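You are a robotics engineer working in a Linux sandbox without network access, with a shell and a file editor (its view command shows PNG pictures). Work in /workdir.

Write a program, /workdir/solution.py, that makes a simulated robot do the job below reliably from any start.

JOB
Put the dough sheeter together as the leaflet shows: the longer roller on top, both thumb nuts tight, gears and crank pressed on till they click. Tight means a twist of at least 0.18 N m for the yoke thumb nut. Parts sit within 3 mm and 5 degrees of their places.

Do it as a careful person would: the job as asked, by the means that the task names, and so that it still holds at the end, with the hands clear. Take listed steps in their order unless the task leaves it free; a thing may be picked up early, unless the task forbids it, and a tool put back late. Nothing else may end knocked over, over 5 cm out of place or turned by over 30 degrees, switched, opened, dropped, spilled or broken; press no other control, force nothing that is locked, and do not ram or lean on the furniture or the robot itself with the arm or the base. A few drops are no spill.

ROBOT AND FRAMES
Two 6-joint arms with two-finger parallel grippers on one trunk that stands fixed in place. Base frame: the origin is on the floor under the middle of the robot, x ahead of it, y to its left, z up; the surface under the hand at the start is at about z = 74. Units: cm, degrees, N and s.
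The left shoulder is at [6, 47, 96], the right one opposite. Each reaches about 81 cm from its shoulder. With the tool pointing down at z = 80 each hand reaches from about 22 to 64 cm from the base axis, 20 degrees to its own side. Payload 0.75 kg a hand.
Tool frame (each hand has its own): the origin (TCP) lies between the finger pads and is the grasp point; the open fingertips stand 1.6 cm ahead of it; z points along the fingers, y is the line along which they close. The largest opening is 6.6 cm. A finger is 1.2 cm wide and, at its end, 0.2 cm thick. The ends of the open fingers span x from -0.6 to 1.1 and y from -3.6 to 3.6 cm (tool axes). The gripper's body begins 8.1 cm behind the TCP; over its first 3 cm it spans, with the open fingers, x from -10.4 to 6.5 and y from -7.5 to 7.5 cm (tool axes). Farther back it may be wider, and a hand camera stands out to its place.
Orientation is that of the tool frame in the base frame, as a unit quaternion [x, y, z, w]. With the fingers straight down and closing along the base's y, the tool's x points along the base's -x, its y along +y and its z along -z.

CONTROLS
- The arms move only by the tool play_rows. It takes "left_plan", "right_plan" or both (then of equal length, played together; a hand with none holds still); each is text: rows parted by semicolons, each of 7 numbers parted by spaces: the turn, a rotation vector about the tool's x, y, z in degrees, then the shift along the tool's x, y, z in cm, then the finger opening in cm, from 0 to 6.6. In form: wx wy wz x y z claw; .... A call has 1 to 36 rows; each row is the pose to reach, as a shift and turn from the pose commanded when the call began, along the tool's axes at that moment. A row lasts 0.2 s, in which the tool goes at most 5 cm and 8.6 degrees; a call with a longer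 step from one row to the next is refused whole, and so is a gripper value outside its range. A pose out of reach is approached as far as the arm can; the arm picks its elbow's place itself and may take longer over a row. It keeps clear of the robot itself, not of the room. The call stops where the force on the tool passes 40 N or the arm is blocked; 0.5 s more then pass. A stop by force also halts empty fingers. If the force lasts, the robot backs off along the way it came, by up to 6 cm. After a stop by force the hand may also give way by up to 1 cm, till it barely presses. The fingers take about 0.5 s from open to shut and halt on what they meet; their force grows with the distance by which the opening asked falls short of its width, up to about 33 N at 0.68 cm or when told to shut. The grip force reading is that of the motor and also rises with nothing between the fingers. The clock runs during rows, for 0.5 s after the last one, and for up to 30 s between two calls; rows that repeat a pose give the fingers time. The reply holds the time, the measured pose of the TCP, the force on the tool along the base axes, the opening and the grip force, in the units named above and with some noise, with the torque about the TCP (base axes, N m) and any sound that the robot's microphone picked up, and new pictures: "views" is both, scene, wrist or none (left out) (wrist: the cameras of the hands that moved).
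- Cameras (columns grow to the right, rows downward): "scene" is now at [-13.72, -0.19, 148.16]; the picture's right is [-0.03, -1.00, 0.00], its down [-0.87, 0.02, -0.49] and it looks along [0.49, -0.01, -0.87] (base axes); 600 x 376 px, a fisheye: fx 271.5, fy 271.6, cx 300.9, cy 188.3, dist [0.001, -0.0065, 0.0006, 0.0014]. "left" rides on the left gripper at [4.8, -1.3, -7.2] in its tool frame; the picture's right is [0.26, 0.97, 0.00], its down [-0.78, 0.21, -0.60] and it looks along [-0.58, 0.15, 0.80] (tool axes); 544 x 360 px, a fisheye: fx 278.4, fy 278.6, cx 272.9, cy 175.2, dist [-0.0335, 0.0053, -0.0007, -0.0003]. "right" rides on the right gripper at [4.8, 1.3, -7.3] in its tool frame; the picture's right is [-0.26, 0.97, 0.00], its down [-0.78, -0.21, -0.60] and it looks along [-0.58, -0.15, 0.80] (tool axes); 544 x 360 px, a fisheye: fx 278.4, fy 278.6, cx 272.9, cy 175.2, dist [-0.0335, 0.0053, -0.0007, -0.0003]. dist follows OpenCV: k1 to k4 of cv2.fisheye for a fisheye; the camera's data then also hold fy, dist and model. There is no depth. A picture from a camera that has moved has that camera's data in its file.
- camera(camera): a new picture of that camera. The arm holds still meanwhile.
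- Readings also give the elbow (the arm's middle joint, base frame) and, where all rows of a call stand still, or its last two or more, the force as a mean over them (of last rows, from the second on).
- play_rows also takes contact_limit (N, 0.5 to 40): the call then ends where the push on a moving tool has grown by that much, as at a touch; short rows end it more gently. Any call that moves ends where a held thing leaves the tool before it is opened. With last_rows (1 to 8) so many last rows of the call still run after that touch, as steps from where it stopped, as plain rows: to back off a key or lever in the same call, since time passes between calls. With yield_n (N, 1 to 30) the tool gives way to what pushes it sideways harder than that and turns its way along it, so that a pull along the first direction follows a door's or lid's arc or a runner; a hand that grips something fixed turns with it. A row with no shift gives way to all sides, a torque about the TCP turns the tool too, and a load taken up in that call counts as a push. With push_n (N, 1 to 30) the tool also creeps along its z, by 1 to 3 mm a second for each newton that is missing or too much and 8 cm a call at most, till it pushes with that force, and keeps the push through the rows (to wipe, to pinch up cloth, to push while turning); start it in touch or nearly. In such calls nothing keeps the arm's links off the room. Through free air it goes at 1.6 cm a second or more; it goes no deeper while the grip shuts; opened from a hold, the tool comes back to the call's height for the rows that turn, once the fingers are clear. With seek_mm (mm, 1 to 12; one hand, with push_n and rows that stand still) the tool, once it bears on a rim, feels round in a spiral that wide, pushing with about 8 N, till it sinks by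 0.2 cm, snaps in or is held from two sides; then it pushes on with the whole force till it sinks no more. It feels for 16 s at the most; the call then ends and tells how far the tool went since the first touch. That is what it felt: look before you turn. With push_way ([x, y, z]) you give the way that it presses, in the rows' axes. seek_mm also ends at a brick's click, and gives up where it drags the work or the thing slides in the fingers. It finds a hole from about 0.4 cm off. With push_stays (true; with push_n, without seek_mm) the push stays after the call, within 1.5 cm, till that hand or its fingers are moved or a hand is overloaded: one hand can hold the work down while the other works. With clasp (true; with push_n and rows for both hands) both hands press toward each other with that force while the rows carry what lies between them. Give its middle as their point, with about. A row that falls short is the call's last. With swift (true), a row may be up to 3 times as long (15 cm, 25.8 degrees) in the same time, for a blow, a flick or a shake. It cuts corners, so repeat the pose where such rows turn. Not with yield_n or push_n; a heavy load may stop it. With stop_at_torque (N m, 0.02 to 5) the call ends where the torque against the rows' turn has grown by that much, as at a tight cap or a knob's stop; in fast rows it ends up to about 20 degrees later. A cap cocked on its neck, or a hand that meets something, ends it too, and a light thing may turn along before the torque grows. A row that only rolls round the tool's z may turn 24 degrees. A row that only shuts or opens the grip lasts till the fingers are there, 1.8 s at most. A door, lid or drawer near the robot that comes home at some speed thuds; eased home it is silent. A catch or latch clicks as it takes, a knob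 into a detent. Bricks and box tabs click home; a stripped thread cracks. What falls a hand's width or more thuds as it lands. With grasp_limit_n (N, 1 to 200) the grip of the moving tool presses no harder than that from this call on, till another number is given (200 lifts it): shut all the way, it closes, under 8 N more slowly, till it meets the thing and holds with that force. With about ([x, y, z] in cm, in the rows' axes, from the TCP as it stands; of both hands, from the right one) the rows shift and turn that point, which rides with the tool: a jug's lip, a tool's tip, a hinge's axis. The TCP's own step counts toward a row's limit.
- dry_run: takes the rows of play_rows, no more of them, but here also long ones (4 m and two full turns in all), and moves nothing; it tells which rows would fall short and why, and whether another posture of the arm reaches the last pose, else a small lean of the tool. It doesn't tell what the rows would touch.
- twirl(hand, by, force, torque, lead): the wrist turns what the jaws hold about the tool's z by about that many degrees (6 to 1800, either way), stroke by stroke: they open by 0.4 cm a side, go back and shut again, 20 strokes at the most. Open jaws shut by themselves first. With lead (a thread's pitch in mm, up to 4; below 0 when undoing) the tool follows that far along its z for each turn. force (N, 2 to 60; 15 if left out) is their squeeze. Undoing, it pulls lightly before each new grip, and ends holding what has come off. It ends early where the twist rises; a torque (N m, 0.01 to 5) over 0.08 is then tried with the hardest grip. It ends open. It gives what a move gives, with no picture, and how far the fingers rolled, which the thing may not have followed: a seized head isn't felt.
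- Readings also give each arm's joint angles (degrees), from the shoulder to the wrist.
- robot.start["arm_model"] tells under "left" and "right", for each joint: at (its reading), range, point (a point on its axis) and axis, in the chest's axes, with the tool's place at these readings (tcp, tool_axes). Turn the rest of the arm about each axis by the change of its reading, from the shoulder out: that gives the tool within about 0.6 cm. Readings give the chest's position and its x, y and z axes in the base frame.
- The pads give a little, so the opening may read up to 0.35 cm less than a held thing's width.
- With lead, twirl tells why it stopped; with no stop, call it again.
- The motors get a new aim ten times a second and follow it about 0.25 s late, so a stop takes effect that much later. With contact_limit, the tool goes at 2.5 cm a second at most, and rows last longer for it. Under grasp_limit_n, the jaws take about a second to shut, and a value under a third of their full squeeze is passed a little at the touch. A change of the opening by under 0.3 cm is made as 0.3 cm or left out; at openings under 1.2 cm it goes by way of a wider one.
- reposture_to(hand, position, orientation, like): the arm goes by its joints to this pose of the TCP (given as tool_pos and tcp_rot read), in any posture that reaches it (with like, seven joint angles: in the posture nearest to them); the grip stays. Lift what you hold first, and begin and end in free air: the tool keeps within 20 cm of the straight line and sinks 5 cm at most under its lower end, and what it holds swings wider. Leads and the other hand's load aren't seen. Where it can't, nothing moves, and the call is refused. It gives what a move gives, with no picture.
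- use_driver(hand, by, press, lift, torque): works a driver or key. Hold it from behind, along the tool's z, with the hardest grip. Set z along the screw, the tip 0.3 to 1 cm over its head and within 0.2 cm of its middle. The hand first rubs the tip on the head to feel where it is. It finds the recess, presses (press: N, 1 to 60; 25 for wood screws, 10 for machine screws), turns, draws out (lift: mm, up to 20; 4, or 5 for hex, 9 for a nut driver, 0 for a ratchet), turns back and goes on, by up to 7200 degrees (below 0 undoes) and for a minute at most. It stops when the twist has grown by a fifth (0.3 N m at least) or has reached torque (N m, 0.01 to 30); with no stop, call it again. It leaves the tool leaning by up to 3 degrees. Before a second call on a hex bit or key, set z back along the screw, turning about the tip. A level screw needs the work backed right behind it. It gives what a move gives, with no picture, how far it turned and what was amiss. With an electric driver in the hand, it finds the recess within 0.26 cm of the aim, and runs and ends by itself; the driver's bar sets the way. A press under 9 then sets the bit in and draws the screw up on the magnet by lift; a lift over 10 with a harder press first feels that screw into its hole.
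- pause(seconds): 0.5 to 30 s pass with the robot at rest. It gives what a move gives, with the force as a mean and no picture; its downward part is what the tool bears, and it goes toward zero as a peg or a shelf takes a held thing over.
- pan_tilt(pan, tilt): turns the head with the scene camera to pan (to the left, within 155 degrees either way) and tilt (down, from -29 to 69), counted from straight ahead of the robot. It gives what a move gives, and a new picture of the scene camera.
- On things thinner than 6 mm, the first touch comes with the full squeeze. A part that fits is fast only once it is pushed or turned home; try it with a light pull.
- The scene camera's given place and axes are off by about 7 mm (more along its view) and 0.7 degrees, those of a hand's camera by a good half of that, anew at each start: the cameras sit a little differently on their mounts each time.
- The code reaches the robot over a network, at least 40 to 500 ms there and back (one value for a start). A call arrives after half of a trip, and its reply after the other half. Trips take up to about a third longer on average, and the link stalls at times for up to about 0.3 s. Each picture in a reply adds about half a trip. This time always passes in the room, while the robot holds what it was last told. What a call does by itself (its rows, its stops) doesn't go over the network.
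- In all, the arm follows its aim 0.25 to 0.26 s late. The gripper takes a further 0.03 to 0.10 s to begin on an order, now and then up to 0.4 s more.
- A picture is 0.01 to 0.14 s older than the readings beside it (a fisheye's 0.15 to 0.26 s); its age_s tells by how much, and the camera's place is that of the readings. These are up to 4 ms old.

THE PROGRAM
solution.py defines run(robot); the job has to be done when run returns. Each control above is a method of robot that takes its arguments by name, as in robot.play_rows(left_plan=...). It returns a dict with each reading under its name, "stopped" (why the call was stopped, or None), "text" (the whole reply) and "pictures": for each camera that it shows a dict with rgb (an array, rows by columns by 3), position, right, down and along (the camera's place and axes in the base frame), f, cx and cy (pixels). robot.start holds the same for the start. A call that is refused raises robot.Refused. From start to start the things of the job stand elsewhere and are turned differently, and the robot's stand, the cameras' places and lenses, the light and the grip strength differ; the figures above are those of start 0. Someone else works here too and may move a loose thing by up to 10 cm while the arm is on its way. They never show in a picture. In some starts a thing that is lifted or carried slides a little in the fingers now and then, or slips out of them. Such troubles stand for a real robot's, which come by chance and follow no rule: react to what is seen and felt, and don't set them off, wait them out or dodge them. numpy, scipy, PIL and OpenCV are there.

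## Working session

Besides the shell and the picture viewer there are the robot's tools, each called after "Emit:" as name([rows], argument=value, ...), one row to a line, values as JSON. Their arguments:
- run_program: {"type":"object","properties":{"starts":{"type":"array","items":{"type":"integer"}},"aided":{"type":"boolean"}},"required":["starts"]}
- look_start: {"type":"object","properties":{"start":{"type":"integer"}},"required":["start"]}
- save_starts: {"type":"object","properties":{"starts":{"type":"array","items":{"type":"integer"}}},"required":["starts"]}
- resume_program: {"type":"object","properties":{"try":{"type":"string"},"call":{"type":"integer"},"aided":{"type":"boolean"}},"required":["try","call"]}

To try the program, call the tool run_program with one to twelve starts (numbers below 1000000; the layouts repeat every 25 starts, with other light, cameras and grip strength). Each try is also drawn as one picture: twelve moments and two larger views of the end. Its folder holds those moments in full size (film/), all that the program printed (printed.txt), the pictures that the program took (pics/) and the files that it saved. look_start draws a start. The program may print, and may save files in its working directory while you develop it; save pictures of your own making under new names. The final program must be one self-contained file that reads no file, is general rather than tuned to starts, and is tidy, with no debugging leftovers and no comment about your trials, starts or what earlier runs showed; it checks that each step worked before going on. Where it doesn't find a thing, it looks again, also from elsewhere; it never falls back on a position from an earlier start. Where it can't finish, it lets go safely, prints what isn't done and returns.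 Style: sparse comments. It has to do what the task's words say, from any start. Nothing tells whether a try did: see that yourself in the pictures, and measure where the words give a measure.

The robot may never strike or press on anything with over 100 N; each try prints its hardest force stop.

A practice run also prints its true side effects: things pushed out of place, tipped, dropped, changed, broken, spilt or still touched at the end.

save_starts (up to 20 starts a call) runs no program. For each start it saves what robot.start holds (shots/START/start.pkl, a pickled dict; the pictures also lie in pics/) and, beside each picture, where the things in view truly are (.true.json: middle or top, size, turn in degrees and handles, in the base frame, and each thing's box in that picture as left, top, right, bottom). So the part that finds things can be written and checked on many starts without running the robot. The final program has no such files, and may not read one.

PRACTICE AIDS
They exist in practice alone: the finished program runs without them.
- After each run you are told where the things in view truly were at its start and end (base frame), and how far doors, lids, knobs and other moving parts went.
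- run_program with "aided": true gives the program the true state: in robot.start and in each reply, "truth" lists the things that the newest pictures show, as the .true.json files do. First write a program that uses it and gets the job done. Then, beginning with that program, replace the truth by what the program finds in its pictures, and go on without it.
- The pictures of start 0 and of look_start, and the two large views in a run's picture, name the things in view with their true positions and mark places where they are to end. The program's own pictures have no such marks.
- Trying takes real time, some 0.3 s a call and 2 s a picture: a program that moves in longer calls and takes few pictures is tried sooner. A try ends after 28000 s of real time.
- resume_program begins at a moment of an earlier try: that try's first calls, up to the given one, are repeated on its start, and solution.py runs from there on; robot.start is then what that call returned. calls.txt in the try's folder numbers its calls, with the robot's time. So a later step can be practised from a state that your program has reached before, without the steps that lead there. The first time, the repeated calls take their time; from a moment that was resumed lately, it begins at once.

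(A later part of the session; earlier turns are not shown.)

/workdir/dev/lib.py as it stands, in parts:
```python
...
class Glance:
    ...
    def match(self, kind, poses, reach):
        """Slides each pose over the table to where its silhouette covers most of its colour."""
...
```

```bash
cd /workdir && cat src/71_survey.py src/82_nuts.py
```

```text
# ---------------------------------------------------------------- looking over the table

CELL = 1.5
CELLS = lattice(np.arange(19.5, 105, CELL), np.arange(-90, 90.1, CELL), [TABLE]).reshape(-1, 121, 3)


def best_place(view, image, places, on, off):
    """The one of many poses whose points on lie on high values of the image and whose points off on low ones."""
    scores = np.concatenate([view.lookup(image, view.pixels(carry(T, on))).mean(1)
                             - view.lookup(image, view.pixels(carry(T, off))).mean(1)
                             for T in np.array_split(places, len(places) // 2000 + 1)])
    return places[scores.argmax()] if scores.max() > 0.3 else None


def table_places(xs, ys):
    return products(shift(lattice(xs, ys, [TABLE])), spin(Z, np.arange(-30, 31, 4)))


def find_frame(view, shares, shape):
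    on = np.vstack([lattice([-5.5, -4.7], np.linspace(-8, 8, 7), [1.2]), lattice([-5, -2, 1], [-9.3, 9.3], [1.2]),
                    lattice([-STUD, STUD], [-CHEEK, CHEEK], [3, 6, 9, 12, 14])])
    off = np.vstack([lattice([-7.5], np.linspace(-9, 9, 7), [0]), lattice([-5, -2, 1], [-11.5, 11.5], [0]),
                     lattice([5, 8], [-4, 0, 4], [9.7])])
    T = best_place(view, shares['green'], table_places(np.arange(26, 70), np.arange(-30, 31)), on, off)
    return None if T is None else fit_edges([view], shape, T, [1, 1, 0, 0, 0, 5], reaches=(3, 2)).pose


def find_leaflet(view, shares):
    def border(grow):
        ys, zs = np.linspace(-21 - grow, 21 + grow, 12), np.linspace(-grow, 29.7 + grow, 9)
        return carry(BOARD, np.vstack([lattice([0], ys, zs[[0, -1]]), lattice([0], ys[[0, -1]], zs)]))

    T = best_place(view, cv2.GaussianBlur(shares['white'], (0, 0), 1.2), table_places(np.arange(45, 105), np.arange(-45, 46)),
                   np.vstack([border(-0.9), border(-3)]), border(1.8))
    return None if T is None else fit_edges([view], leaflet_shape(), T, [1, 1, 0, 0, 0, 5], T, reaches=(3, 2)).pose


class Survey(Workplace):
    """Keeps the list of parts true. For each cell of the table, doubt tells how much a look at it is worth."""

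    def __init__(self, robot):
        super().__init__(robot)
        self.top = self.doubt = None
        self.patience, self.done = 6, []

    def head_view(self, pan=0, tilt=50):
        return View(self.robot.pan_tilt(pan=pan, tilt=tilt)['pictures']['scene'])

    def get_bearings(self, view):
        """Finds frame, leaflet and table top with the head's camera. Tells whether it has."""
        middle = (CELLS[..., 0] > 26) & (CELLS[..., 0] < 62) & (np.abs(CELLS[..., 1]) < 45)
        shares = colour_shares(view.rgb, paint(view.size, [view.pixels(CELLS[middle])]) > 0)
        frame, self.leaflet = find_frame(view, shares, self.frame_shape), find_leaflet(view, shares)
        if frame is None or self.leaflet is None:
            return False
        self.calibration = Calibration(self.arms, frame)
        plain = cv2.erode((view.lookup(shares['table'], view.pixels(CELLS)) > 0.5).astype(np.uint8), np.ones((3, 3)))
        labels = cv2.connectedComponents(plain)[1]
        cells = np.argwhere((np.bincount(labels[middle], minlength=labels.max() + 1) > 25)[labels] & (labels > 0))[:, ::-1]
        under_plate = cells[cells[:, 1] < 5] * [1, 0]
        self.top = fatten(paint(plain.shape[::-1], [np.vstack([cells, under_plate])]), 1)
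        self.doubt = self.top.astype(float)
        ys = CELLS[0, self.top.sum(0) > 20, 1]
        self.flanks = np.array([ys.min(initial=-58) - 3, ys.max(initial=58) + 3])
        return True

    def set_up(self):
        """Finds the frame, calibrates both arms on it, and finds the parts."""
        for arm in self.arms:
            self.park(arm)
        if not any(self.get_bearings(self.head_view(*way)) for way in ((0, 50), (20, 45), (-20, 45), (0, 60))):
            raise Setback('the frame and the leaflet were not found')
        taken = []
        for arm in self.arms:
            taken += [(arm, *shot) for shot in self.calibrate(arm)]
            self.park(arm)
        views = [arm.reposed(read, view) for arm, read, view in taken]
        self.leaflet = fit_edges(views, leaflet_shape(), self.leaflet, [1.5, 1.5, 0, 0, 0, 3], self.leaflet,
                                 self.scenery(), (12, 8, 5, 3)).pose
        keep(self, 'cal')  # dbg
        for (arm, *_), view in zip(taken, views):
            self.observe(view, arm)
        self.look_for(self.kinds.values(), 20)

    def cell_values(self, grid, points):
        i = np.round((points[:, :2] - CELLS[0, 0, :2]) / CELL).astype(int)
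        within = np.clip(i, 0, np.array(grid.shape) - 1)
        return grid[tuple(within.T)] * (i == within).all(1)

    def loose(self, kind=None):
        return [part for part in self.standing() if not part.seat and kind in (None, part.kind)]

    def missing(self, kind):
        return max(1, sum(seat.kind is kind for seat in self.seats)) - sum(part.kind is kind and part.certain for part in self.parts)

    def complete(self):
        return not any(self.missing(kind) > 0 for kind in self.kinds.values())

    def suspicion(self):
        """The doubt, but for the cells that known things stand on."""
        return self.doubt * (self.obstacles(table=False).nearest(CELLS + 0.3 * Z) > 0.6)

    def blinds(self, arm):
        """What hides the table from an arm's camera, or from the head's."""
        fixed = [b.at(part.pose) for part in self.parts if part.seat for b in part.kind.bulk]
        return Obstacles(self.furniture()[1:] + fixed + [b for other in self.arms if other is not arm for b in arm_bulk(other)])

    def glance(self, view, arm=None):
        """Reads a picture of the table, and clears the cells that it shows bare."""
        pixels = lattice(np.arange(1.5, view.size[0], 4), np.arange(1.5, view.size[1], 4))
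        points = view.on_level(pixels, TABLE)
        free = view.inside(pixels) & self.cell_values(self.top, points)
        held = [(part.kind.shape, holder.tool @ part.grasp) for holder, part in self.held.items()]
        free[free] = ~self.blinds(arm).hides(view.eye, points[free], 0.2 if arm else 1.2) & ~view.hidden(points[free], held, 0.1)
        if free.sum() < 100:
            return None
        free = np.kron(free.reshape(-1, view.size[1] // 4).T, np.ones((4, 4), bool))
        glance = Glance(view, ~fatten(~free, 1), self.scenery(self.loose()))
        plain = cv2.blur(glance.shares['table'], (3, 3)) > 0.6
        shown = glance.shown(CELLS) & (norm(CELLS - view.eye, axis=2) < (60 if arm else 200))
        odd = shown & view.lookup(fatten(~plain & glance.top, 3), view.pixels(CELLS))
        self.doubt[shown & ~odd] = 0
        self.doubt[odd & (norm(CELLS - view.eye, axis=2) < 35)] *= 0.5
        return glance

    def forget(self, part):
        """Strikes a part that is not where it was, and casts doubt on the table round there."""
        self.parts.remove(part)
        self.doubt = np.maximum(self.doubt, self.top * (0.15 + np.exp(-norm((CELLS - part.centre)[..., :2], axis=2) ** 2 / 250)))

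    def enter(self, found):
        """Adds a part, in the place of a less clearly seen one that was taken for it or is one too many."""
        rivals = [part for part in self.loose() if part.kind.colour == found.kind.colour and norm(part.centre - found.centre) < 2.5]
        if not rivals and self.missing(found.kind) < 1:
            rivals = sorted(self.loose(found.kind), key=lambda part: part.clarity)[:1]
            if not rivals:
                return
        if all(rival.clarity < found.clarity for rival in rivals):
            self.parts = [part for part in self.parts if part not in rivals] + [found]

    def lookalikes(self, kind):
        return [other for other in self.kinds.values() if other is kind or other.colour == kind.colour != 'wood']

    def review(self, glance, part, decisive):
        """Finds a known part anew. A decisive picture overrules what was known. Returns the part as now known."""
        found = glance.find(glance.view.pixels(carry(part.pose, np.vstack(part.kind.painted).mean(0))), self.lookalikes(part.kind), part)
        spy(glance, part.kind.colour, glance.view.pixels(part.centre), found)  # dbg
        if found and (decisive or found.clarity > part.clarity or not part.certain):
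            self.parts.remove(part)
            self.enter(found)
            return found
        if decisive:
            return self.forget(part)
        return part

    def observe(self, view, arm, target=None):
        """Checks the loose parts against a hand's picture, and looks for parts in what they leave unexplained.

        Returns the target as the picture has it, if it is there.
        """
        log_view(self, view, arm, target, 'table')  # dbg
        glance = self.glance(view, arm)
        if glance is None:
            return None
        sure = []
        for part in sorted(self.loose(), key=lambda part: norm(part.centre - view.eye) + 9 * (part.kind.name == 'roller rest')):
            clarity, agreement = glance.clarity(part), glance.agreement(part)[0]
            decisive = part is target or (clarity > 9 and agreement < 0.1)
            if part not in self.parts:
                continue
            if clarity > 4 and agreement < -0.15:
                part = self.forget(part)
            elif decisive or 0.5 * clarity > part.clarity or (clarity > 4 and not part.certain):
                part = self.review(glance, part, decisive)
            if part:
                glance.account_for(part)
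                sure += [part] * bool(clarity > 2)
        for name in ('lower roller', 'roller rest', 'crank', 'bottom bearing', 'middle bearing', 'top bearing', 'yoke', 'red gear'):
            kinds = self.lookalikes(self.kinds[name])
            for pixel in itertools.islice(glance.blobs(kinds[0].colour), 5):
                if any(self.missing(kind) > 0 or set(self.loose(kind)) - set(sure) for kind in kinds):
                    found = glance.find(pixel, kinds)
                    spy(glance, kinds[0].colour, pixel, found)  # dbg
                    if found:
                        self.enter(found)
                        glance.account_for(found)
                        sure.append(found)
        for roller in glance.undecided + [part for part in self.loose() if part.kind.colour == 'steel']:
            line = Obstacles([rod(CELL, -13 * Z, 13 * Z).at(roller.pose)])
            self.doubt[line.nearest(CELLS + 2.5 * Z) < 0] = 0 if roller.certain and roller in self.parts else 3
        view.cache.clear()
        return next((part for part in sure if target and part in self.parts and target.matches(part)), None)

    def best_viewpoint(self):
        """The arm and posture whose camera would see most of the doubtful cells."""
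        weights = self.suspicion().ravel() + 1e-4 * self.top.ravel()
        cells = CELLS.reshape(-1, 3)[self.rng.choice(len(weights), 3000, p=weights / weights.sum())] + Z
        targets = cells + self.rng.normal(0, 1, (3000, 3)) * np.linspace(0, 15, 3000)[:, None] * (X + Y)
        blinds, fingers, choices = Obstacles(self.bulk(table=False)), fingers_shape(OPEN), []
        for arm in self.arms:
            for q in self.viewpoints(arm, targets, (17, 32), lowest=42)[:120]:
                tool = arm.chain.tool(q)
                view = arm.lens.copy(tool @ arm.mount, None)
                view.screens = [(fingers, tool)]
                away = norm(cells[:200] - view.eye, axis=1)
                near = view.inside(view.pixels(cells[:200]), 25) & (away < 42)
                seen = ~(blinds.hides(view.eye, cells[:200][near], 0.5) | view.hidden(cells[:200][near], grow=0.3))
                steep = (view.eye[2] - TABLE) / away[near]
                choices.append(((seen * steep * np.minimum(1, 26 / away[near])).sum() / (12 + travel(arm.q, q)), arm, q))
        return max(choices, key=lambda choice: choice[0], default=(0, None, None))[1:]

    def look_for(self, kinds, looks):
        """Looks round until all parts of these kinds are found. Tells whether they are."""
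        for k in range(looks):
            if not any(self.missing(kind) > 0 for kind in kinds):
                return True
            if k % 5 == 0:
                self.glance(self.head_view())
            arm, q = self.best_viewpoint()
            if arm:
                self.go(arm, q, OPEN, margin=2.5)
                self.observe(arm.look(), arm)
            self.doubt *= np.where(self.doubt > 0.5, 0.85 if arm else 0.1, 1)
        return not any(self.missing(kind) > 0 for kind in kinds)


# ---------------------------------------------------------------- turning a nut

NUT_OPENING = 4.2
THREAD, PITCH = 0.6, 0.1
TIGHT = 0.28
STROKE_STEP = 4


def best_stroke(place, nut, home):
    """The arm that turns the nut fastest, and its tool poses round the stud, clockwise from above.

    The fingertips stay well above the yoke, since the arm sinks a little as it turns.
    """
    obstacles, body = place.obstacles(but=[nut]), hand_body(NUT_OPENING)
    strokes = []
    for arm, tilt in itertools.product(place.arms, TILTS):
        tools = home @ spin(Z, -np.arange(0, 720, STROKE_STEP)) @ grip_poses(0.55 * Z, X, -Z, np.array([tilt]), 0.3)
        q, above = arm.chain.joints(tools), arm.chain.joints(shift(3 * Z) @ tools)
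        good = np.maximum(posture_cost(arm, q), posture_cost(arm, above)) < 5
        good[1:] &= np.abs(np.diff(q, axis=0)).max(1) < 4 * STROKE_STEP
        good[good] = obstacles.gap(arm.chain, body, q[good], 0.3) > 0.15 if good.any() else []
        runs = [list(run) for ok, run in itertools.groupby(range(len(good)), good.__getitem__) if ok]
        run = max(runs, key=len, default=[])[:81 if tilt == 0 else 36]
        if len(run) > 10:
            seconds = 5 + 2 * travel(q[run][1:], q[run][:-1]).sum()
            strokes.append((seconds / len(run), arm, tools[run]))
    if not strokes:
        raise Setback('no hand can turn the thumb nut')
    return min(strokes, key=lambda stroke: stroke[0])[1:]


class Turning:
    """A hand at a nut. Angles count along its stroke."""

    def __init__(self, arm, lowest):
        self.arm, self.lowest, self.tools = arm, lowest, lowest
        self.angles = STROKE_STEP * np.arange(len(lowest))

    def angle(self):
        middle = len(self.tools) // 2
        return self.angles[middle] - untwist(self.arm.tool @ inverse(self.tools[middle]))[5]

    def sweep(self, angle, speed, **options):
        """Turns at speed degrees a row. Tells whether something resisted."""
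        steps = np.linspace(self.angle(), angle, int(abs(angle - self.angle()) / STROKE_STEP) + 2)[1:]
        path = np.column_stack([np.interp(steps, self.angles, q) for q in self.arm.chain.joints(self.tools).T])
        try:
            self.arm.follow(path, speed / 2.1, **options)
        except Stopped as stop:
            say('  ', stop)  # dbg
            return True
        return False

    def grip(self, height):
        arm = self.arm
        self.tools = shift(0.7 * np.clip(height, 0, THREAD) * Z) @ self.lowest
        if norm((arm.tool - self.tools[0])[:3, 3]) > 0.8:
            arm.slide(self.tools[0], pace=1.2)
        arm.settle(self.tools[0], [0.16, 0.16, 0.14, 1.2, 1.2, 8], tries=3)
        say('  at', err(arm, self.tools[0]))  # dbg
        arm.grip(0)

    def release(self):
        """Opens and goes back; fingers that have slipped off the nut rise first."""
        arm = self.arm
        if arm.width < 2.2:
            arm.slide(shift(1.5 * Z) @ arm.tool)
            self.tools = shift(1.5 * Z) @ self.lowest
        arm.grip(NUT_OPENING)
        if self.sweep(0, 8, stop_at_torque=0.2):
            arm.slide(shift(1.5 * Z) @ arm.tool)

    def run_down(self, height):
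        """One stroke. Returns how far it turned, and whether the nut resisted."""
        self.grip(height)
        resisted = self.arm.width > 2.2 and self.sweep(self.angles[-1], 6.5, stop_at_torque=0.12)
        turned = self.angle()
        say('  turned', turned, self.arm.width, self.arm.reading('ft_torque'), self.arm.reading('wrist_force'), err(self.arm, self.tools[0])[:3], self.arm.reply['t'])  # dbg
        self.release()
        return turned, resisted

    def twist_home(self):
        """Turns on in small steps, and tells whether the nut took the full twist."""
        self.grip(0)
        twists = []
        for angle in np.arange(6, 37, 6):
            if self.arm.width < 2.2 or self.sweep(angle, 2) or min(twists[-2:], default=0) > TIGHT:
                break
            twists.append(self.arm.reading('ft_torque')[2])
            say('  twist', angle, self.angle(), self.arm.reading('ft_torque'), self.arm.reading('wrist_force'), self.arm.width)  # dbg
        self.release()
        return max(twists, default=0) > TIGHT
```

```bash
cd /workdir && grep -h SETBACK runs/03[345]_start*/log.txt | sed 's/call.*//' | sort | uniq -c | sort -rn; cat > dev/st1.py <<'E'
import glob,re,collections,sys
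S=collections.defaultdict(list)
for f in sorted(glob.glob('/workdir/runs/'+sys.argv[1]+'_start*/log.txt')):
    seat=None;n=collections.Counter();cur=None
    for l in open(f):
        m=re.match(r'([a-z ]+) cost',l)
        if m: seat=m.group(1).replace('left ','').replace('right ','')
        if 'lined up' in l: cur={};S[seat].append((f.split('/')[-2],cur))
        m=re.match(r'\s+feel ([\d.]+)',l)
        if m: cur[m.group(1)]=cur.get(m.group(1),0)+1
for s,v in S.items():
    print(s,' '.join('/'.join(str(c) for c in cur.values()) for f,cur in v))
E
python dev/st1.py '03[345]'
```

```text
     20 SETBACK lower roller no lower roller was found 
      7 SETBACK upper roller there is no place to take the upper roller to 
      6 SETBACK right top bearing the left hand is caught 
      6 SETBACK right bottom bearing the bottom bearing cannot be reached 
      6 SETBACK red gear the red gear does not go in 
      4 SETBACK there is no place to lay the upper roller down 
      4 SETBACK the left hand is caught 
      3 SETBACK right yoke the yoke cannot be reached 
      1 SETBACK white gear the white gear does not go in 
      1 SETBACK right yoke m stopped: stopped in row 7 (right hand): the held thing left the tool 
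      1 SETBACK right top bearing the top bearing cannot be reached 
      1 SETBACK right top bearing the fingers did not get round the top bearing 
      1 SETBACK right bottom bearing the bottom bearing is not gripped as meant 
      1 SETBACK right bottom bearing rm stopped: stopped in row 8 (left hand): the held thing left the tool 
      1 SETBACK red gear e tool passed its limit at 42 N (the readings are from after the stop) 
      1 SETBACK lower roller the lower roller does not go down 
      1 SETBACK lower roller right arm stopped: stopped in row 16 (right hand): the arm was blocked 
      1 SETBACK left bottom bearing rm stopped: stopped in row 8 (left hand): the held thing left the tool 
yoke 1/1 1/1 1/1 1/1 1/1 1/1 1/1 1/1 1/1 1/1 1/1 1/1 1/1 1/1 1/1 1/1 1/1 1/1 1/1 1/1 1/1 1/1 1/1 2/1 1/1
thumb nut 2 1 2 1 1 1 1 2 1 1 1 2 1 1 1 1 2 1 1 1 1 1 1 1 1 2
bottom bearing 1 1 1 2 1 1 1 1 1 1 1 1 1 1 1 1 1 1 1 1 1 1 1 1 1 1 1 1 1 1 1 1 1 1 1
lower roller 1/1 1/1 1/1 1/1 1/1 1/1 1/1 1/1 1/1 1/1 1/1 1/2 1/1 1/1 1/1
middle bearing 1/1 1/1 1/1 1/2 1/2 1/1 1/1 1/1 1/1 1/1 1/1 1/1 1/1 2/2 1/1 1/1 1/1 1/1 1/1 1/1 1/1 1/1 1/1 1/1 1/1 1/1 1/1 1/1
upper roller 1/1 1/1 1/1 1/1 1/1 1/1 1/1 1/1 1/1 1/1 1/1 1/1 1/1
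top bearing 1/1 1/1 1/1 1/1 1/1 1/1 1/1 1/1 1/1 1/1 1/1 1/1 1/1 1/1 1/1 1/1 1/1 1/1 1/1 1/1 1/1 1/1 1/1 1/1 1/1
white gear 1 2 1 1 1 1 1 1 1 6 1 2 1
red gear 1/1 1/1 1/1 1/1 1/1 1/1 1/1 1/1 1/1 2/1 1/6 3/6 1/6 1/6 6 6 5 2/1
crank 2 2 2 2 2 2 2 2 2 1 2
```

```bash
cd /workdir && grep -n "" runs/035_start6/log.txt | sed -n '/red gear cost/,$p' | cut -c1-220 | head -90
```

```text
334:red gear cost 0.0 right direct [ 37.41 -28.1   75.09] t 1451.3 call 543
335:  [view 93 table]
336:  hover [ 0.16 -0.    0.01 -0.04 -0.02  0.08] 12.88 16
337:  at part [-0.17  0.05 -0.1  -0.22  0.14  0.12] open 4.46
338:  width 1.98 of 2.06 z [-0.01 -0.01 -1.  ] [ 2.8  0.9 -0.4]
339:  [view 94 hold]
340:  hold  [-0.02 -0.01 -0.01 -0.   -0.07 -0.12] q 0.67 | loose [ 0.03  0.01 -0.11  0.37 -1.49 -0.21] 0.69
341:  [view 95 hold]
342:  hold  [ 0.01  0.   -0.01 -0.04  0.05  0.07] q 0.65 | loose [ 0.03  0.01 -0.07 -0.17  0.27  0.02] 0.65
343:  frame [ 0.06 -0.07 -0.04 -0.07 -0.19  0.15] q 0.73 108.36
344:  short -0.0 z [-0.01  1.    0.01] right
345:  lined up [ 0.   -3.85 -0.    0.07 -0.17  0.01]
346:  feel 3.5 left 3.16 [ 0.1  -3.16 -0.06 -0.02  0.19  0.01] [-3.2 -4.8  2.8]
347:  feel 0.95 left 2.02 [ 1.78 -2.02 -0.31 -0.12  0.49 -2.27] [ -3.5 -13.6   2.8]
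348:  feel 0.95 left 1.96 [ 1.61 -1.96 -0.42 -0.45  5.22 -2.67] [ 2.9 -6.4 -5. ]
349:  feel 0.95 left 1.92 [ 1.62 -1.92 -0.32 -0.37  8.22 -2.45] [ 0.4 -8.9 -5.3]
350:  feel 0.95 left 1.92 [ 1.57 -1.92 -0.43 -0.39 11.85 -2.58] [ 1.5 -7.3 -5.3]
351:  feel 0.95 left 1.88 [ 1.53 -1.88 -0.53 -0.61 15.8  -2.47] [ 2.2 -6.9 -5.7]
352:  feel 0.95 left 1.88 [ 1.6  -1.88 -0.39 -0.43 10.23 -2.59] [ 2.7 -5.7 -5.2]
353:SETBACK red gear the red gear does not go in call 585
354:  [view 96 hold]
355:  hold  [-0.12  0.02 -0.01  0.01  0.05  0.3 ] q 0.3 | loose [-0.01 -0.01 -0.25  0.96 22.21 -1.61] 0.34
356:  frame [-0.03  0.04  0.01  0.07 -0.27 -0.17] q 0.74 251.5
357:  short -0.0 z [-0.02  1.   -0.01] right
358:  lined up [ 0.35 -4.09  0.04  0.7   0.26 -0.62]
359:  feel 3.5 left 3.22 [ 0.47 -3.22 -0.09  0.35  0.56 -0.69] [-0.7 -3.4  1.8]
360:  feel 3.5 left 3.29 [ 0.28 -3.29 -0.29 -0.29  0.44 -0.42] [ 0.  -2.  -4.1]
361:  feel 3.5 left 3.13 [ 0.41 -3.13 -0.25 -0.16  0.33 -0.56] [ 1.8  1.1 -4. ]
362:  feel 0.95 left 1.11 [ 1.27 -1.11 -0.12  0.21  0.76 -1.76] [-0.2 -2.3  2.7]
363:  feel 0.95 left 1.27 [ 1.24 -1.27 -0.18  0.25  5.36 -2.16] [ 4.5  0.4 -4.8]
364:  feel 0.95 left 1.24 [ 1.28 -1.24  0.11  0.39  8.21 -1.73] [ 3.8 -0.8 -3.1]
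365:  feel 0.95 left 1.31 [ 1.18 -1.31 -0.26 -0.03 12.06 -1.76] [ 2.8 -1.5 -4.7]
366:  feel 0.95 left 1.29 [ 1.2  -1.29 -0.24  0.03 15.52 -1.78] [ 4.1 -1.  -4.9]
367:  feel 0.95 left 1.24 [ 1.21 -1.24 -0.2  -0.05 10.49 -1.93] [ 3.5 -1.  -4.5]
368:SETBACK red gear the red gear does not go in call 622
369:  [view 97 hold]
370:  hold  [-0.03  0.   -0.01  0.05 -0.03 -0.3 ] q 0.26 | loose [-0.04 -0.   -0.06  0.58 -2.83 -0.81] 0.3
371:  frame [ 0.01  0.06 -0.01 -0.08  0.04  0.01] q 0.67 96.48
372:  short -0.0 z [-0.01  1.   -0.01] right
373:  lined up [ 0.3  -4.06  0.03  0.44  0.36 -0.29]
374:  feel 3.5 left 3.13 [ 0.48 -3.13 -0.02  0.33  0.36 -0.49] [-1.4 -1.5  2.1]
375:  feel 0.95 left 1.81 [ 1.84 -1.81 -0.26 -0.12  0.51 -2.49] [ 0.7 -6.8  0.1]
376:  feel 0.95 left 1.76 [ 1.73 -1.76 -0.37 -0.48  5.35 -2.6 ] [ 4.6 -4.9 -5.6]
377:  feel 0.95 left 1.79 [ 1.76 -1.79 -0.38 -0.48  8.36 -2.81] [ 3.2 -3.2 -7.2]
378:  feel 0.95 left 1.8 [ 1.76 -1.8  -0.43 -0.45 11.8  -2.91] [ 5.9 -2.7 -9.2]
379:  feel 0.95 left 1.85 [ 1.74 -1.85 -0.48 -0.61 15.21 -2.87] [  5.5  -1.2 -10.1]
380:  feel 0.95 left 1.85 [ 1.81 -1.85 -0.31 -0.46  9.99 -2.88] [ 4.  -4.6 -7.4]
381:SETBACK red gear the red gear does not go in call 656
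382:  [view 98 hold]
383:  hold  [-0.02 -0.01 -0.    0.11 -0.    0.01] q 0.33 | loose [  0.15  -0.04   0.42   0.46 -25.63   0.17] 0.34
384:  frame [ 0.02  0.01 -0.01  0.   -0.07 -0.05] q 0.64 111.15
385:  short -0.0 z [-0.02  1.   -0.  ] right
386:  lined up [ 0.23 -4.07 -0.01  0.72  0.03 -0.07]
387:  feel 3.5 left 3.04 [ 0.48 -3.04  0.21  0.4   0.4  -0.4 ] [-0.5 -3.  -2.7]
388:  feel 0.95 left 1.17 [ 1.29 -1.17 -0.33 -0.13  0.78 -1.9 ] [-0.4 -4.   0.5]
389:  feel 0.95 left 1.37 [ 1.23 -1.37 -0.39 -0.33  5.33 -2.3 ] [ 6.   0.  -9.2]
390:  feel 0.95 left 1.47 [ 1.17 -1.47 -0.4  -0.51  7.95 -2.15] [  6.1   1.3 -10.6]
391:  feel 0.95 left 1.39 [ 1.15 -1.39 -0.48 -0.66 11.37 -2.02] [  4.   -0.8 -11.8]
392:  feel 0.95 left 1.39 [ 1.1  -1.39 -0.58 -0.81 15.   -2.05] [ 2.6 -0.4 -9.9]
393:  feel 0.95 left 1.37 [ 1.15 -1.37 -0.47 -0.65  9.87 -2.01] [  3.1  -1.1 -10.4]
394:SETBACK red gear the red gear does not go in call 690
395:  [view 99 hold]
396:  hold  [-0.04 -0.01 -0.    0.08 -0.02 -0.15] q 0.28 | loose [ -0.38  -0.03   0.67   0.23 -37.28  -0.17] 0.32
397:  frame [ 0.04  0.05  0.    0.04 -0.06 -0.04] q 0.7 177.74
398:  short -0.0 z [-0.02  1.    0.  ] right
399:  lined up [ 0.29 -4.2  -0.    0.7   0.12 -0.16]
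400:  feel 3.5 left 3.69 [ 0.94 -3.69 -0.3  -0.23  0.42 -1.12] [-2.7 -7.8  1.5]
401:  feel 3.5 left 3.63 [ 0.72 -3.63 -0.27 -0.63  0.26 -1.08] [ 0.1 -5.3 -5.1]
402:  feel 3.5 left 3.62 [ 0.72 -3.62 -0.26 -0.42  0.08 -1.  ] [ 0.2 -4.6 -4.8]
403:  feel 3.5 left 3.6 [ 0.78 -3.6  -0.33 -0.41  0.39 -0.8 ] [-0.9 -5.  -5.2]
404:  feel 3.5 left 3.57 [ 0.69 -3.57 -0.35 -0.52  0.02 -0.74] [ 1.4 -4.8 -6.1]
405:  feel 3.5 left 3.58 [ 0.68 -3.58 -0.24 -0.38 -0.18 -0.87] [-0.1 -5.3 -5.6]
406:SETBACK red gear the red gear does not go in call 707
407:  [view 100 hold]
408:  hold  [-0.01  0.01  0.    0.05  0.01  0.07] q 0.27 | loose [-0.07  0.02  0.07  0.25  1.77 -0.11] 0.29
409:  frame [ 0.05  0.07  0.01  0.05 -0.04  0.01] q 0.66 88.15
410:  short -0.0 z [-0.02  1.    0.  ] right
411:  lined up [ 0.32 -4.07  0.09 -0.18  0.54  0.04]
412:  feel 3.5 left 3.6 [ 0.86 -3.6   0.18  0.19  0.75 -0.67] [ -5.9 -10.9   8.9]
413:  feel 3.5 left 3.57 [ 0.76 -3.57  0.25  0.44  0.23 -0.73] [-1.5 -8.2 -0.5]
414:  feel 3.5 left 3.55 [ 0.76 -3.55  0.26  0.45  0.3  -0.68] [-1.7 -7.5 -1.9]
415:  feel 3.5 left 3.53 [ 0.74 -3.53  0.24  0.47  0.13 -0.8 ] [ -3.6 -11.    0.9]
416:  feel 3.5 left 3.53 [ 0.72 -3.53  0.24  0.46  0.01 -0.5 ] [-4.1 -9.3  1.4]
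417:  feel 3.5 left 3.55 [ 0.74 -3.55  0.29  0.61  0.48 -0.61] [-3.8 -9.6  2.6]
418:SETBACK red gear the red gear does not go in call 724
419:  [view 101 hold]
420:  hold  [-0.01 -0.01  0.    0.06  0.01 -0.27] q 0.28 | loose [ 0.67 -0.05  1.01  0.81 27.4  -0.75] 0.3
421:  frame [ 0.03  0.06 -0.   -0.06  0.03 -0.03] q 0.76 71.03
422:  short -0.0 z [-0.01  1.   -0.  ] right
423:  lined up [ 0.04 -4.09  0.08  0.34 -0.12  0.04]
```

```bash
cd /workdir && for f in runs/035_start*/log.txt runs/034_start*/log.txt; do echo $f; sed -n '/white gear cost/,$p' $f | grep -E "cost|lined|feel|press" | awk '/press/{p=$0;if(!n++)print;next}{if(p!="")print p;p="";n=0;print}END{print p}' | cut -c1-130 | head -24; done 2>/dev/null | grep -v "^$" | head -150
```

```text
runs/035_start0/log.txt
white gear cost 0.0 right direct [ 48.97 -54.79  75.1 ] t 1429.7 call 533
  lined up [ 0.05 -2.45 -0.02 -0.04 -0.08 -0.2 ]
  feel 2.0 left 1.83 [ 0.09 -1.83 -0.15 -0.28  0.43 -0.29] [-2.7 -3.7  3.7]
  feel 2.0 left 1.52 [ 0.04 -1.52 -0.01 -0.15  0.11 -0.23] [-0.5 -0.4 -3.3]
  press 9 [-1.75  9.17  1.92] [ 0.   -0.08 -0.05  0.01  0.67 -0.11] []
  press 21 [-1.15 19.95  0.28] [ 0.01  0.07 -0.08 -0.1   0.78 -0.22] ['snap']
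red gear cost 0.0 right direct [ 32.27 -27.97  75.08] t 1488.3 call 557
  lined up [-0.01 -3.95 -0.06  0.07  0.06  0.02]
  feel 3.5 left 2.91 [ 0.01 -2.91 -0.03 -0.04 -0.04 -0.03] [-2.2 -0.8  1.3]
  feel 0.95 left 0.38 [ 0.06 -0.38 -0.02 -0.11  0.03 -0.34] [-2.3 -1.   2.3]
  press 9 [-2.42  6.88  1.99] [-0.09  0.06 -0.01 -0.08  0.28 -0.15] []
  press 21 [-2.36 20.34  0.28] [-0.05  0.24  0.01 -0.14  0.17 -0.38] ['snap']
crank cost 40.94 right relay [57.4  -8.67 75.01] t 1628.7 call 596
crank cost 0.0 right direct [ 47.36 -41.48  77.05] t 1664.8 call 610
  lined up [ 0.04 -1.76 -0.02  0.13  0.25 -0.38]
  feel 1.3 left 1.22 [ 0.14 -1.22 -0.15  0.1   0.9  -0.69] [-3.8 -5.6  3.9]
  feel 1.3 left 0.75 [-0.06 -0.75  0.04 -0.12  0.5   0.02] [-0.9 -0.2 -2.8]
  press 9 [-2.07  6.63  0.98] [-0.02 -0.15  0.    0.16  0.7  -0.07] []
  press 25 [-0.82 25.21  0.48] [ 0.03  0.18  0.01  0.15  0.77 -0.3 ] ['snap']
runs/035_start10/log.txt
white gear cost 0.03 right direct [31.43  3.8  75.1 ] t 1348.3 call 592
  lined up [-0.06 -2.34  0.04  0.51  0.09  0.02]
  feel 2.0 left 1.47 [-0.08 -1.47 -0.09  0.1   0.18  0.14] [-3.2 -1.2  2. ]
  press 9 [-3.15  6.77  1.36] [-0.06 -0.13 -0.1   0.1   0.18  0.14] []
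  press 21 [-1.58 21.55  1.63] [-0.03  0.02 -0.14  0.02  0.42 -0.09] ['snap']
red gear cost 0.0 right direct [ 48.14 -26.65  75.1 ] t 1395.2 call 614
  lined up [ 0.07 -3.85  0.02  0.2  -0.15 -0.19]
  feel 3.5 left 3.05 [ 0.06 -3.05 -0.01  0.31 -0.13 -0.23] [-3.3 -1.7  2.5]
  feel 0.95 left 0.37 [ 0.03 -0.37  0.02  0.28  0.13  0.04] [-2.8 -2.4  2.3]
  press 9 [-0.32  9.48  0.62] [-0.03  0.03  0.03  0.3   0.23 -0.09] []
  press 21 [ 0.72 22.37  0.81] [-0.01  0.18  0.02  0.32  0.36 -0.1 ] ['snap']
crank cost 0.39 right direct [ 45.8  -12.76  75.01] t 1439.5 call 638
  lined up [-0.01 -1.59  0.02  0.41 -0.06  0.26]
  feel 1.3 left 1.22 [ 0.14 -1.22 -0.11 -0.25  0.39 -0.22] [-8.7 -9.6  3.6]
  feel 1.3 left 0.65 [-0.06 -0.65 -0.    0.21  0.1   0.05] [-3.4 -2.5  0.1]
  press 9 [-1.84  9.06  1.02] [ 0.08 -0.21 -0.05 -0.1   0.02  0.2 ] []
  press 25 [ 0.44 24.38 -1.09] [ 0.02 -0.13  0.03 -0.1  -0.    0.2 ] ['snap']
runs/035_start11/log.txt
runs/035_start12/log.txt
white gear cost 0.0 right direct [22.92 -3.02 75.1 ] t 1280.1 call 495
  lined up [-0.01 -2.41  0.    0.11  0.35  0.09]
  feel 2.0 left 1.44 [-0.   -1.44 -0.04  0.14  0.12  0.05] [-2.2 -0.7  1.1]
  press 9 [ 1.16 10.54 -0.1 ] [ 0.01 -0.15 -0.02  0.17  0.25 -0.02] []
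  press 21 [-0.62 22.2   1.17] [-0.09 -0.05  0.03  0.28  0.13  0.15] ['snap']
red gear cost 0.0 right direct [ 57.03 -27.82  75.09] t 1337.5 call 523
  lined up [-0.03 -3.89  0.07  0.25 -0.01  0.13]
  feel 3.5 left 2.97 [-0.01 -2.97  0.03  0.15  0.05 -0.04] [-2.7 -0.8  1. ]
  feel 0.95 left 0.28 [ 0.06 -0.28 -0.03  0.1   0.25 -0.28] [ 0.1 -0.8 -3. ]
  press 9 [-0.81  8.83  0.8 ] [-0.1  -0.06 -0.02 -0.06  0.18  0.1 ] []
  press 21 [-0.85 21.29  1.18] [-0.07  0.05  0.02 -0.09 -0.11 -0.11] ['snap']
crank cost 1.27 right direct [ 45.44 -23.56  75.  ] t 1382.3 call 546
  lined up [-0.06 -1.76 -0.02 -0.13  0.15  0.18]
  feel 1.3 left 1.11 [ 0.21 -1.11 -0.03 -0.29 -0.05 -0.03] [-7.  -7.7  3.8]
  feel 1.3 left 0.62 [-0.07 -0.62  0.02  0.08  0.03 -0.44] [-2.4 -1.  -0.3]
  press 9 [-1.42  8.97 -0.2 ] [-0.07 -0.14 -0.02 -0.03  0.13 -0.36] []
  press 16 [-0.97 16.75 -1.96] [-0.04 -0.05  0.01  0.04 -0.14 -0.34] ['snap']
runs/035_start13/log.txt
white gear cost 0.0 right direct [ 34.59 -38.53  75.1 ] t 1823.0 call 731
  lined up [-0.03 -2.39  0.08 -0.1   0.1  -0.31]
  feel 2.0 left 1.52 [ 0.01 -1.52 -0.   -0.22  0.33 -0.45] [-3.6 -2.4  1.9]
  press 9 [-2.72  8.71  2.49] [-0.11 -0.06 -0.02 -0.06  0.47 -0.01] []
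  press 16 [-1.58 16.64  1.83] [-0.04  0.06 -0.05 -0.14  0.67 -0.24] ['snap']
red gear cost 0.28 right direct [ 62.27 -19.51  75.1 ] t 1864.4 call 752
  lined up [-0.04 -3.81 -0.02  0.08  0.1  -0.22]
  feel 3.5 left 2.84 [-0.18 -2.84 -0.09  0.06  0.3   0.05] [-4.5 -1.3  1.1]
  feel 0.95 left 0.36 [-0.14 -0.36 -0.07 -0.14  0.23  0.08] [-3.9 -2.5  0.8]
  press 9 [-6.08  8.04  0.68] [-0.17 -0.01 -0.11  0.06  0.29 -0.19] []
  press 21 [ 3.22 21.06 -0.86] [-0.09  0.07 -0.08  0.05  0.13 -0.54] ['snap']
crank cost 3.04 right direct [ 59.46 -32.5   75.03] t 1915.4 call 777
  lined up [-0.05 -1.73  0.03 -0.16  0.42 -0.01]
  feel 1.3 left 1.12 [ 0.09 -1.12 -0.02 -0.49  0.31 -0.26] [-6.  -6.4  1.4]
  feel 1.3 left 0.78 [-0.   -0.78  0.03 -0.11  0.07 -0.3 ] [-4.1 -3.8 -0.4]
  press 9 [ 0.57 10.97  0.67] [-0.1  -0.07  0.02 -0.01 -0.06 -0.26] []
  press 16 [-1.98 15.74  1.68] [-0.09  0.05  0.08  0.18 -0.24 -0.26] ['snap']
runs/035_start15/log.txt
white gear cost 0.0 right direct [ 53.6  -20.35  75.1 ] t 1252.2 call 492
  lined up [-0.03 -2.53  0.01 -0.14  0.37  0.11]
  feel 2.0 left 1.52 [ 0.01 -1.52 -0.02 -0.15  0.21  0.12] [-3.1 -1.9  1.6]
  press 9 [0.43 8.32 0.68] [-0.04 -0.07 -0.01 -0.09  0.06  0.31] []
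  press 21 [-2.51 19.09  2.38] [-0.06  0.08 -0.02 -0.1   0.1   0.19] ['snap']
red gear cost 0.0 right direct [ 28.02 -23.77  75.09] t 1289.3 call 512
  lined up [-0.01 -4.02  0.02  0.18  0.31  0.02]
  feel 3.5 left 3.0 [-0.04 -3.    0.02  0.17  0.32 -0.02] [-1.8 -2.2  2.4]
  feel 0.95 left 0.47 [-0.04 -0.47  0.06  0.13 -0.05  0.04] [-2.2 -0.7  2.3]
  press 9 [-1.45  7.53  0.38] [-0.12  0.02  0.09  0.16 -0.15  0.02] []
  press 21 [-3.06 19.54  1.36] [-0.07  0.19  0.13  0.26 -0.16 -0.23] ['snap']
crank cost 27.81 right relay [ 64.97 -25.34  75.02] t 1332.2 call 534
crank cost 0.39 right direct [ 48.48 -31.43  75.02] t 1374.2 call 549
  lined up [ 0.03 -1.69  0.01  0.17  0.3  -0.16]
  feel 1.3 left 1.19 [ 0.24 -1.19 -0.13  0.01  0.27 -0.45] [-7.7 -9.   5.1]
  feel 1.3 left 0.73 [-0.09 -0.73  0.01 -0.17  0.05 -0.22] [-3.  -2.5 -0.2]
  press 9 [-0.18  9.2   1.23] [ 0.06 -0.11  0.02  0.1   0.27 -0.14] []
  press 21 [-0.56 19.92  1.  ] [-0.09  0.06  0.06  0.1   0.25  0.08] ['snap']
runs/035_start19/log.txt
white gear cost 1.53 right direct [39.48  5.83 75.1 ] t 1361.9 call 529
  lined up [ 0.01 -2.36  0.02  0.22 -0.12 -0.02]
  feel 2.0 left 1.46 [ 0.01 -1.46 -0.07 -0.03  0.27 -0.29] [-3.3 -2.8  2.7]
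  press 9 [-0.69  8.33 -0.  ] [-0.12 -0.13 -0.07  0.07  0.15  0.09] []
  press 21 [-2.39 20.81 -0.24] [-0.03 -0.02 -0.03  0.17 -0.05 -0.13] ['snap']
red gear cost 0.12 right direct [ 55.58 -18.82  75.08] t 1413.0 call 553
  lined up [-0.01 -3.93  0.02  0.14 -0.04 -0.27]
  feel 3.5 left 2.88 [-0.04 -2.88  0.03  0.1  -0.01 -0.29] [-0.2 -0.1 -1.9]
  feel 0.95 left 0.3 [ 0.01 -0.3  -0.04  0.02 -0.1  -0.39] [-1.9 -0.9  3.2]
  press 9 [-0.73  8.14  0.54] [-0.05 -0.08 -0.05 -0.02 -0.27 -0.19] []
  press 21 [-0.59 22.7   1.83] [ 0.02  0.07  0.    0.11 -0.41 -0.47] ['snap']
crank cost 2.16 right direct [ 65.77 -49.21  75.02] t 1453.6 call 576
  lined up [ 0.07 -1.74  0.04 -0.17 -0.39 -0.1 ]
  feel 1.3 left 1.16 [ 0.11 -1.16 -0.08 -0.32  0.13 -0.55] [-5.2 -5.8  2.9]
  feel 1.3 left 0.71 [-0.15 -0.71  0.01 -0.09  0.24  0.01] [-2.1 -1.5  0.4]
  press 9 [1.88 8.66 0.3 ] [-0.01 -0.18  0.01 -0.18  0.14 -0.46] []
  press 16 [-0.8  17.15 -0.54] [-0.06 -0.07  0.03 -0.35  0.16 -0.53] ['snap']
runs/035_start20/log.txt
white gear cost 0.0 right direct [25.21 -6.16 75.1 ] t 1334.3 call 502
  lined up [-0.04 -2.53 -0.06  0.07  0.36  0.04]
  feel 2.0 left 1.49 [-0.04 -1.49 -0.06  0.01  0.32  0.03] [-1.4 -1.2  2.7]
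  press 9 [ 0.17  8.33 -0.56] [-0.01 -0.12 -0.09  0.01  0.33  0.07] []
  press 21 [-1.03 21.5   0.46] [-0.06  0.05 -0.08 -0.02  0.65  0.15] ['snap']
red gear cost 0.0 right direct [ 37.03 -42.75  75.06] t 1384.2 call 526
  lined up [-0.02 -3.94 -0.06 -0.07  0.08 -0.02]
  feel 3.5 left 2.96 [-0.01 -2.96 -0.06 -0.09 -0.02 -0.17] [-2.1 -1.4  1.8]
  feel 0.95 left 0.49 [ 0.06 -0.49 -0.09 -0.13  0.12 -0.28] [-2.  -1.5  2.2]
  press 9 [ 0.13  7.65 -0.82] [-0.12 -0.   -0.08 -0.16  0.02  0.2 ] []
  press 16 [-0.1  16.96 -0.18] [-0.15  0.06 -0.04 -0.09  0.01  0.23] ['snap']
crank cost 3.16 right direct [ 45.18 -32.22  75.02] t 1426.5 call 546
  lined up [ 0.08 -1.78 -0.02 -0.26 -0.16 -0.02]
  feel 1.3 left 1.08 [ 0.19 -1.08 -0.04 -0.37  0.19 -0.14] [-4.9 -6.3  1.3]
  feel 1.3 left 0.54 [-0.08 -0.54  0.06  0.03  0.05  0.02] [-3.4 -2.2 -0.1]
  press 9 [0.54 9.73 2.06] [ 0.04 -0.07  0.07 -0.19  0.15 -0.28] []
  press 16 [-0.54 15.35  3.19] [-0.07  0.06  0.08 -0.25  0.17 -0.3 ] ['snap']
runs/035_start23/log.txt
white gear cost 0.0 right direct [ 43.22 -42.22  75.1 ] t 1868.7 call 715
  lined up [-0.   -2.38  0.05 -0.05  0.09  0.  ]
  feel 2.0 left 1.49 [-0.06 -1.49 -0.03 -0.17  0.12  0.05] [ 1.2 -0.6  0.8]
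  press 9 [-1.6  10.09  1.05] [-0.05 -0.2  -0.06 -0.14  0.48 -0.15] []
  press 21 [-3.68 20.76  0.98] [-0.07 -0.07 -0.06  0.02  0.75 -0.78] ['snap']
red gear cost 0.0 right direct [ 47.54 -33.63  75.05] t 1916.7 call 737
  lined up [-0.07 -3.86  0.   -0.2   0.27 -0.23]
  feel 3.5 left 2.96 [-0.1  -2.96 -0.01 -0.07  0.19 -0.38] [-1.3 -0.6  2.4]
  feel 0.95 left 0.57 [ 0.04 -0.57 -0.07 -0.09  0.46 -0.46] [-2.5 -2.1  3.3]
  press 9 [-1.82 11.05  1.01] [-0.04 -0.06 -0.02  0.1   0.16 -0.45] []
  press 21 [-1.77 21.56  1.41] [-0.03  0.09  0.02  0.48  0.32 -1.05] ['snap']
crank cost 0.77 right direct [ 30.35 -46.63  75.03] t 1960.3 call 761
  lined up [-0.06 -1.73 -0.04 -0.09  0.07 -0.16]
  feel 1.3 left 1.26 [ 0.13 -1.26 -0.08 -0.22 -0.1  -0.68] [-4.3 -3.9  2.3]
  feel 1.3 left 0.69 [-0.09 -0.69  0.03 -0.07  0.09 -0.36] [-3.2  0.3  1.3]
  press 9 [-0.42 10.18 -0.79] [ 0.03 -0.15  0.05  0.09 -0.28 -0.4 ] []
  press 16 [-0.51 16.21 -1.96] [-0.   -0.04  0.09  0.13 -0.25 -0.34] ['snap']
runs/035_start24/log.txt
white gear cost 0.0 right direct [ 34.71 -16.73  75.11] t 1818.9 call 617
```

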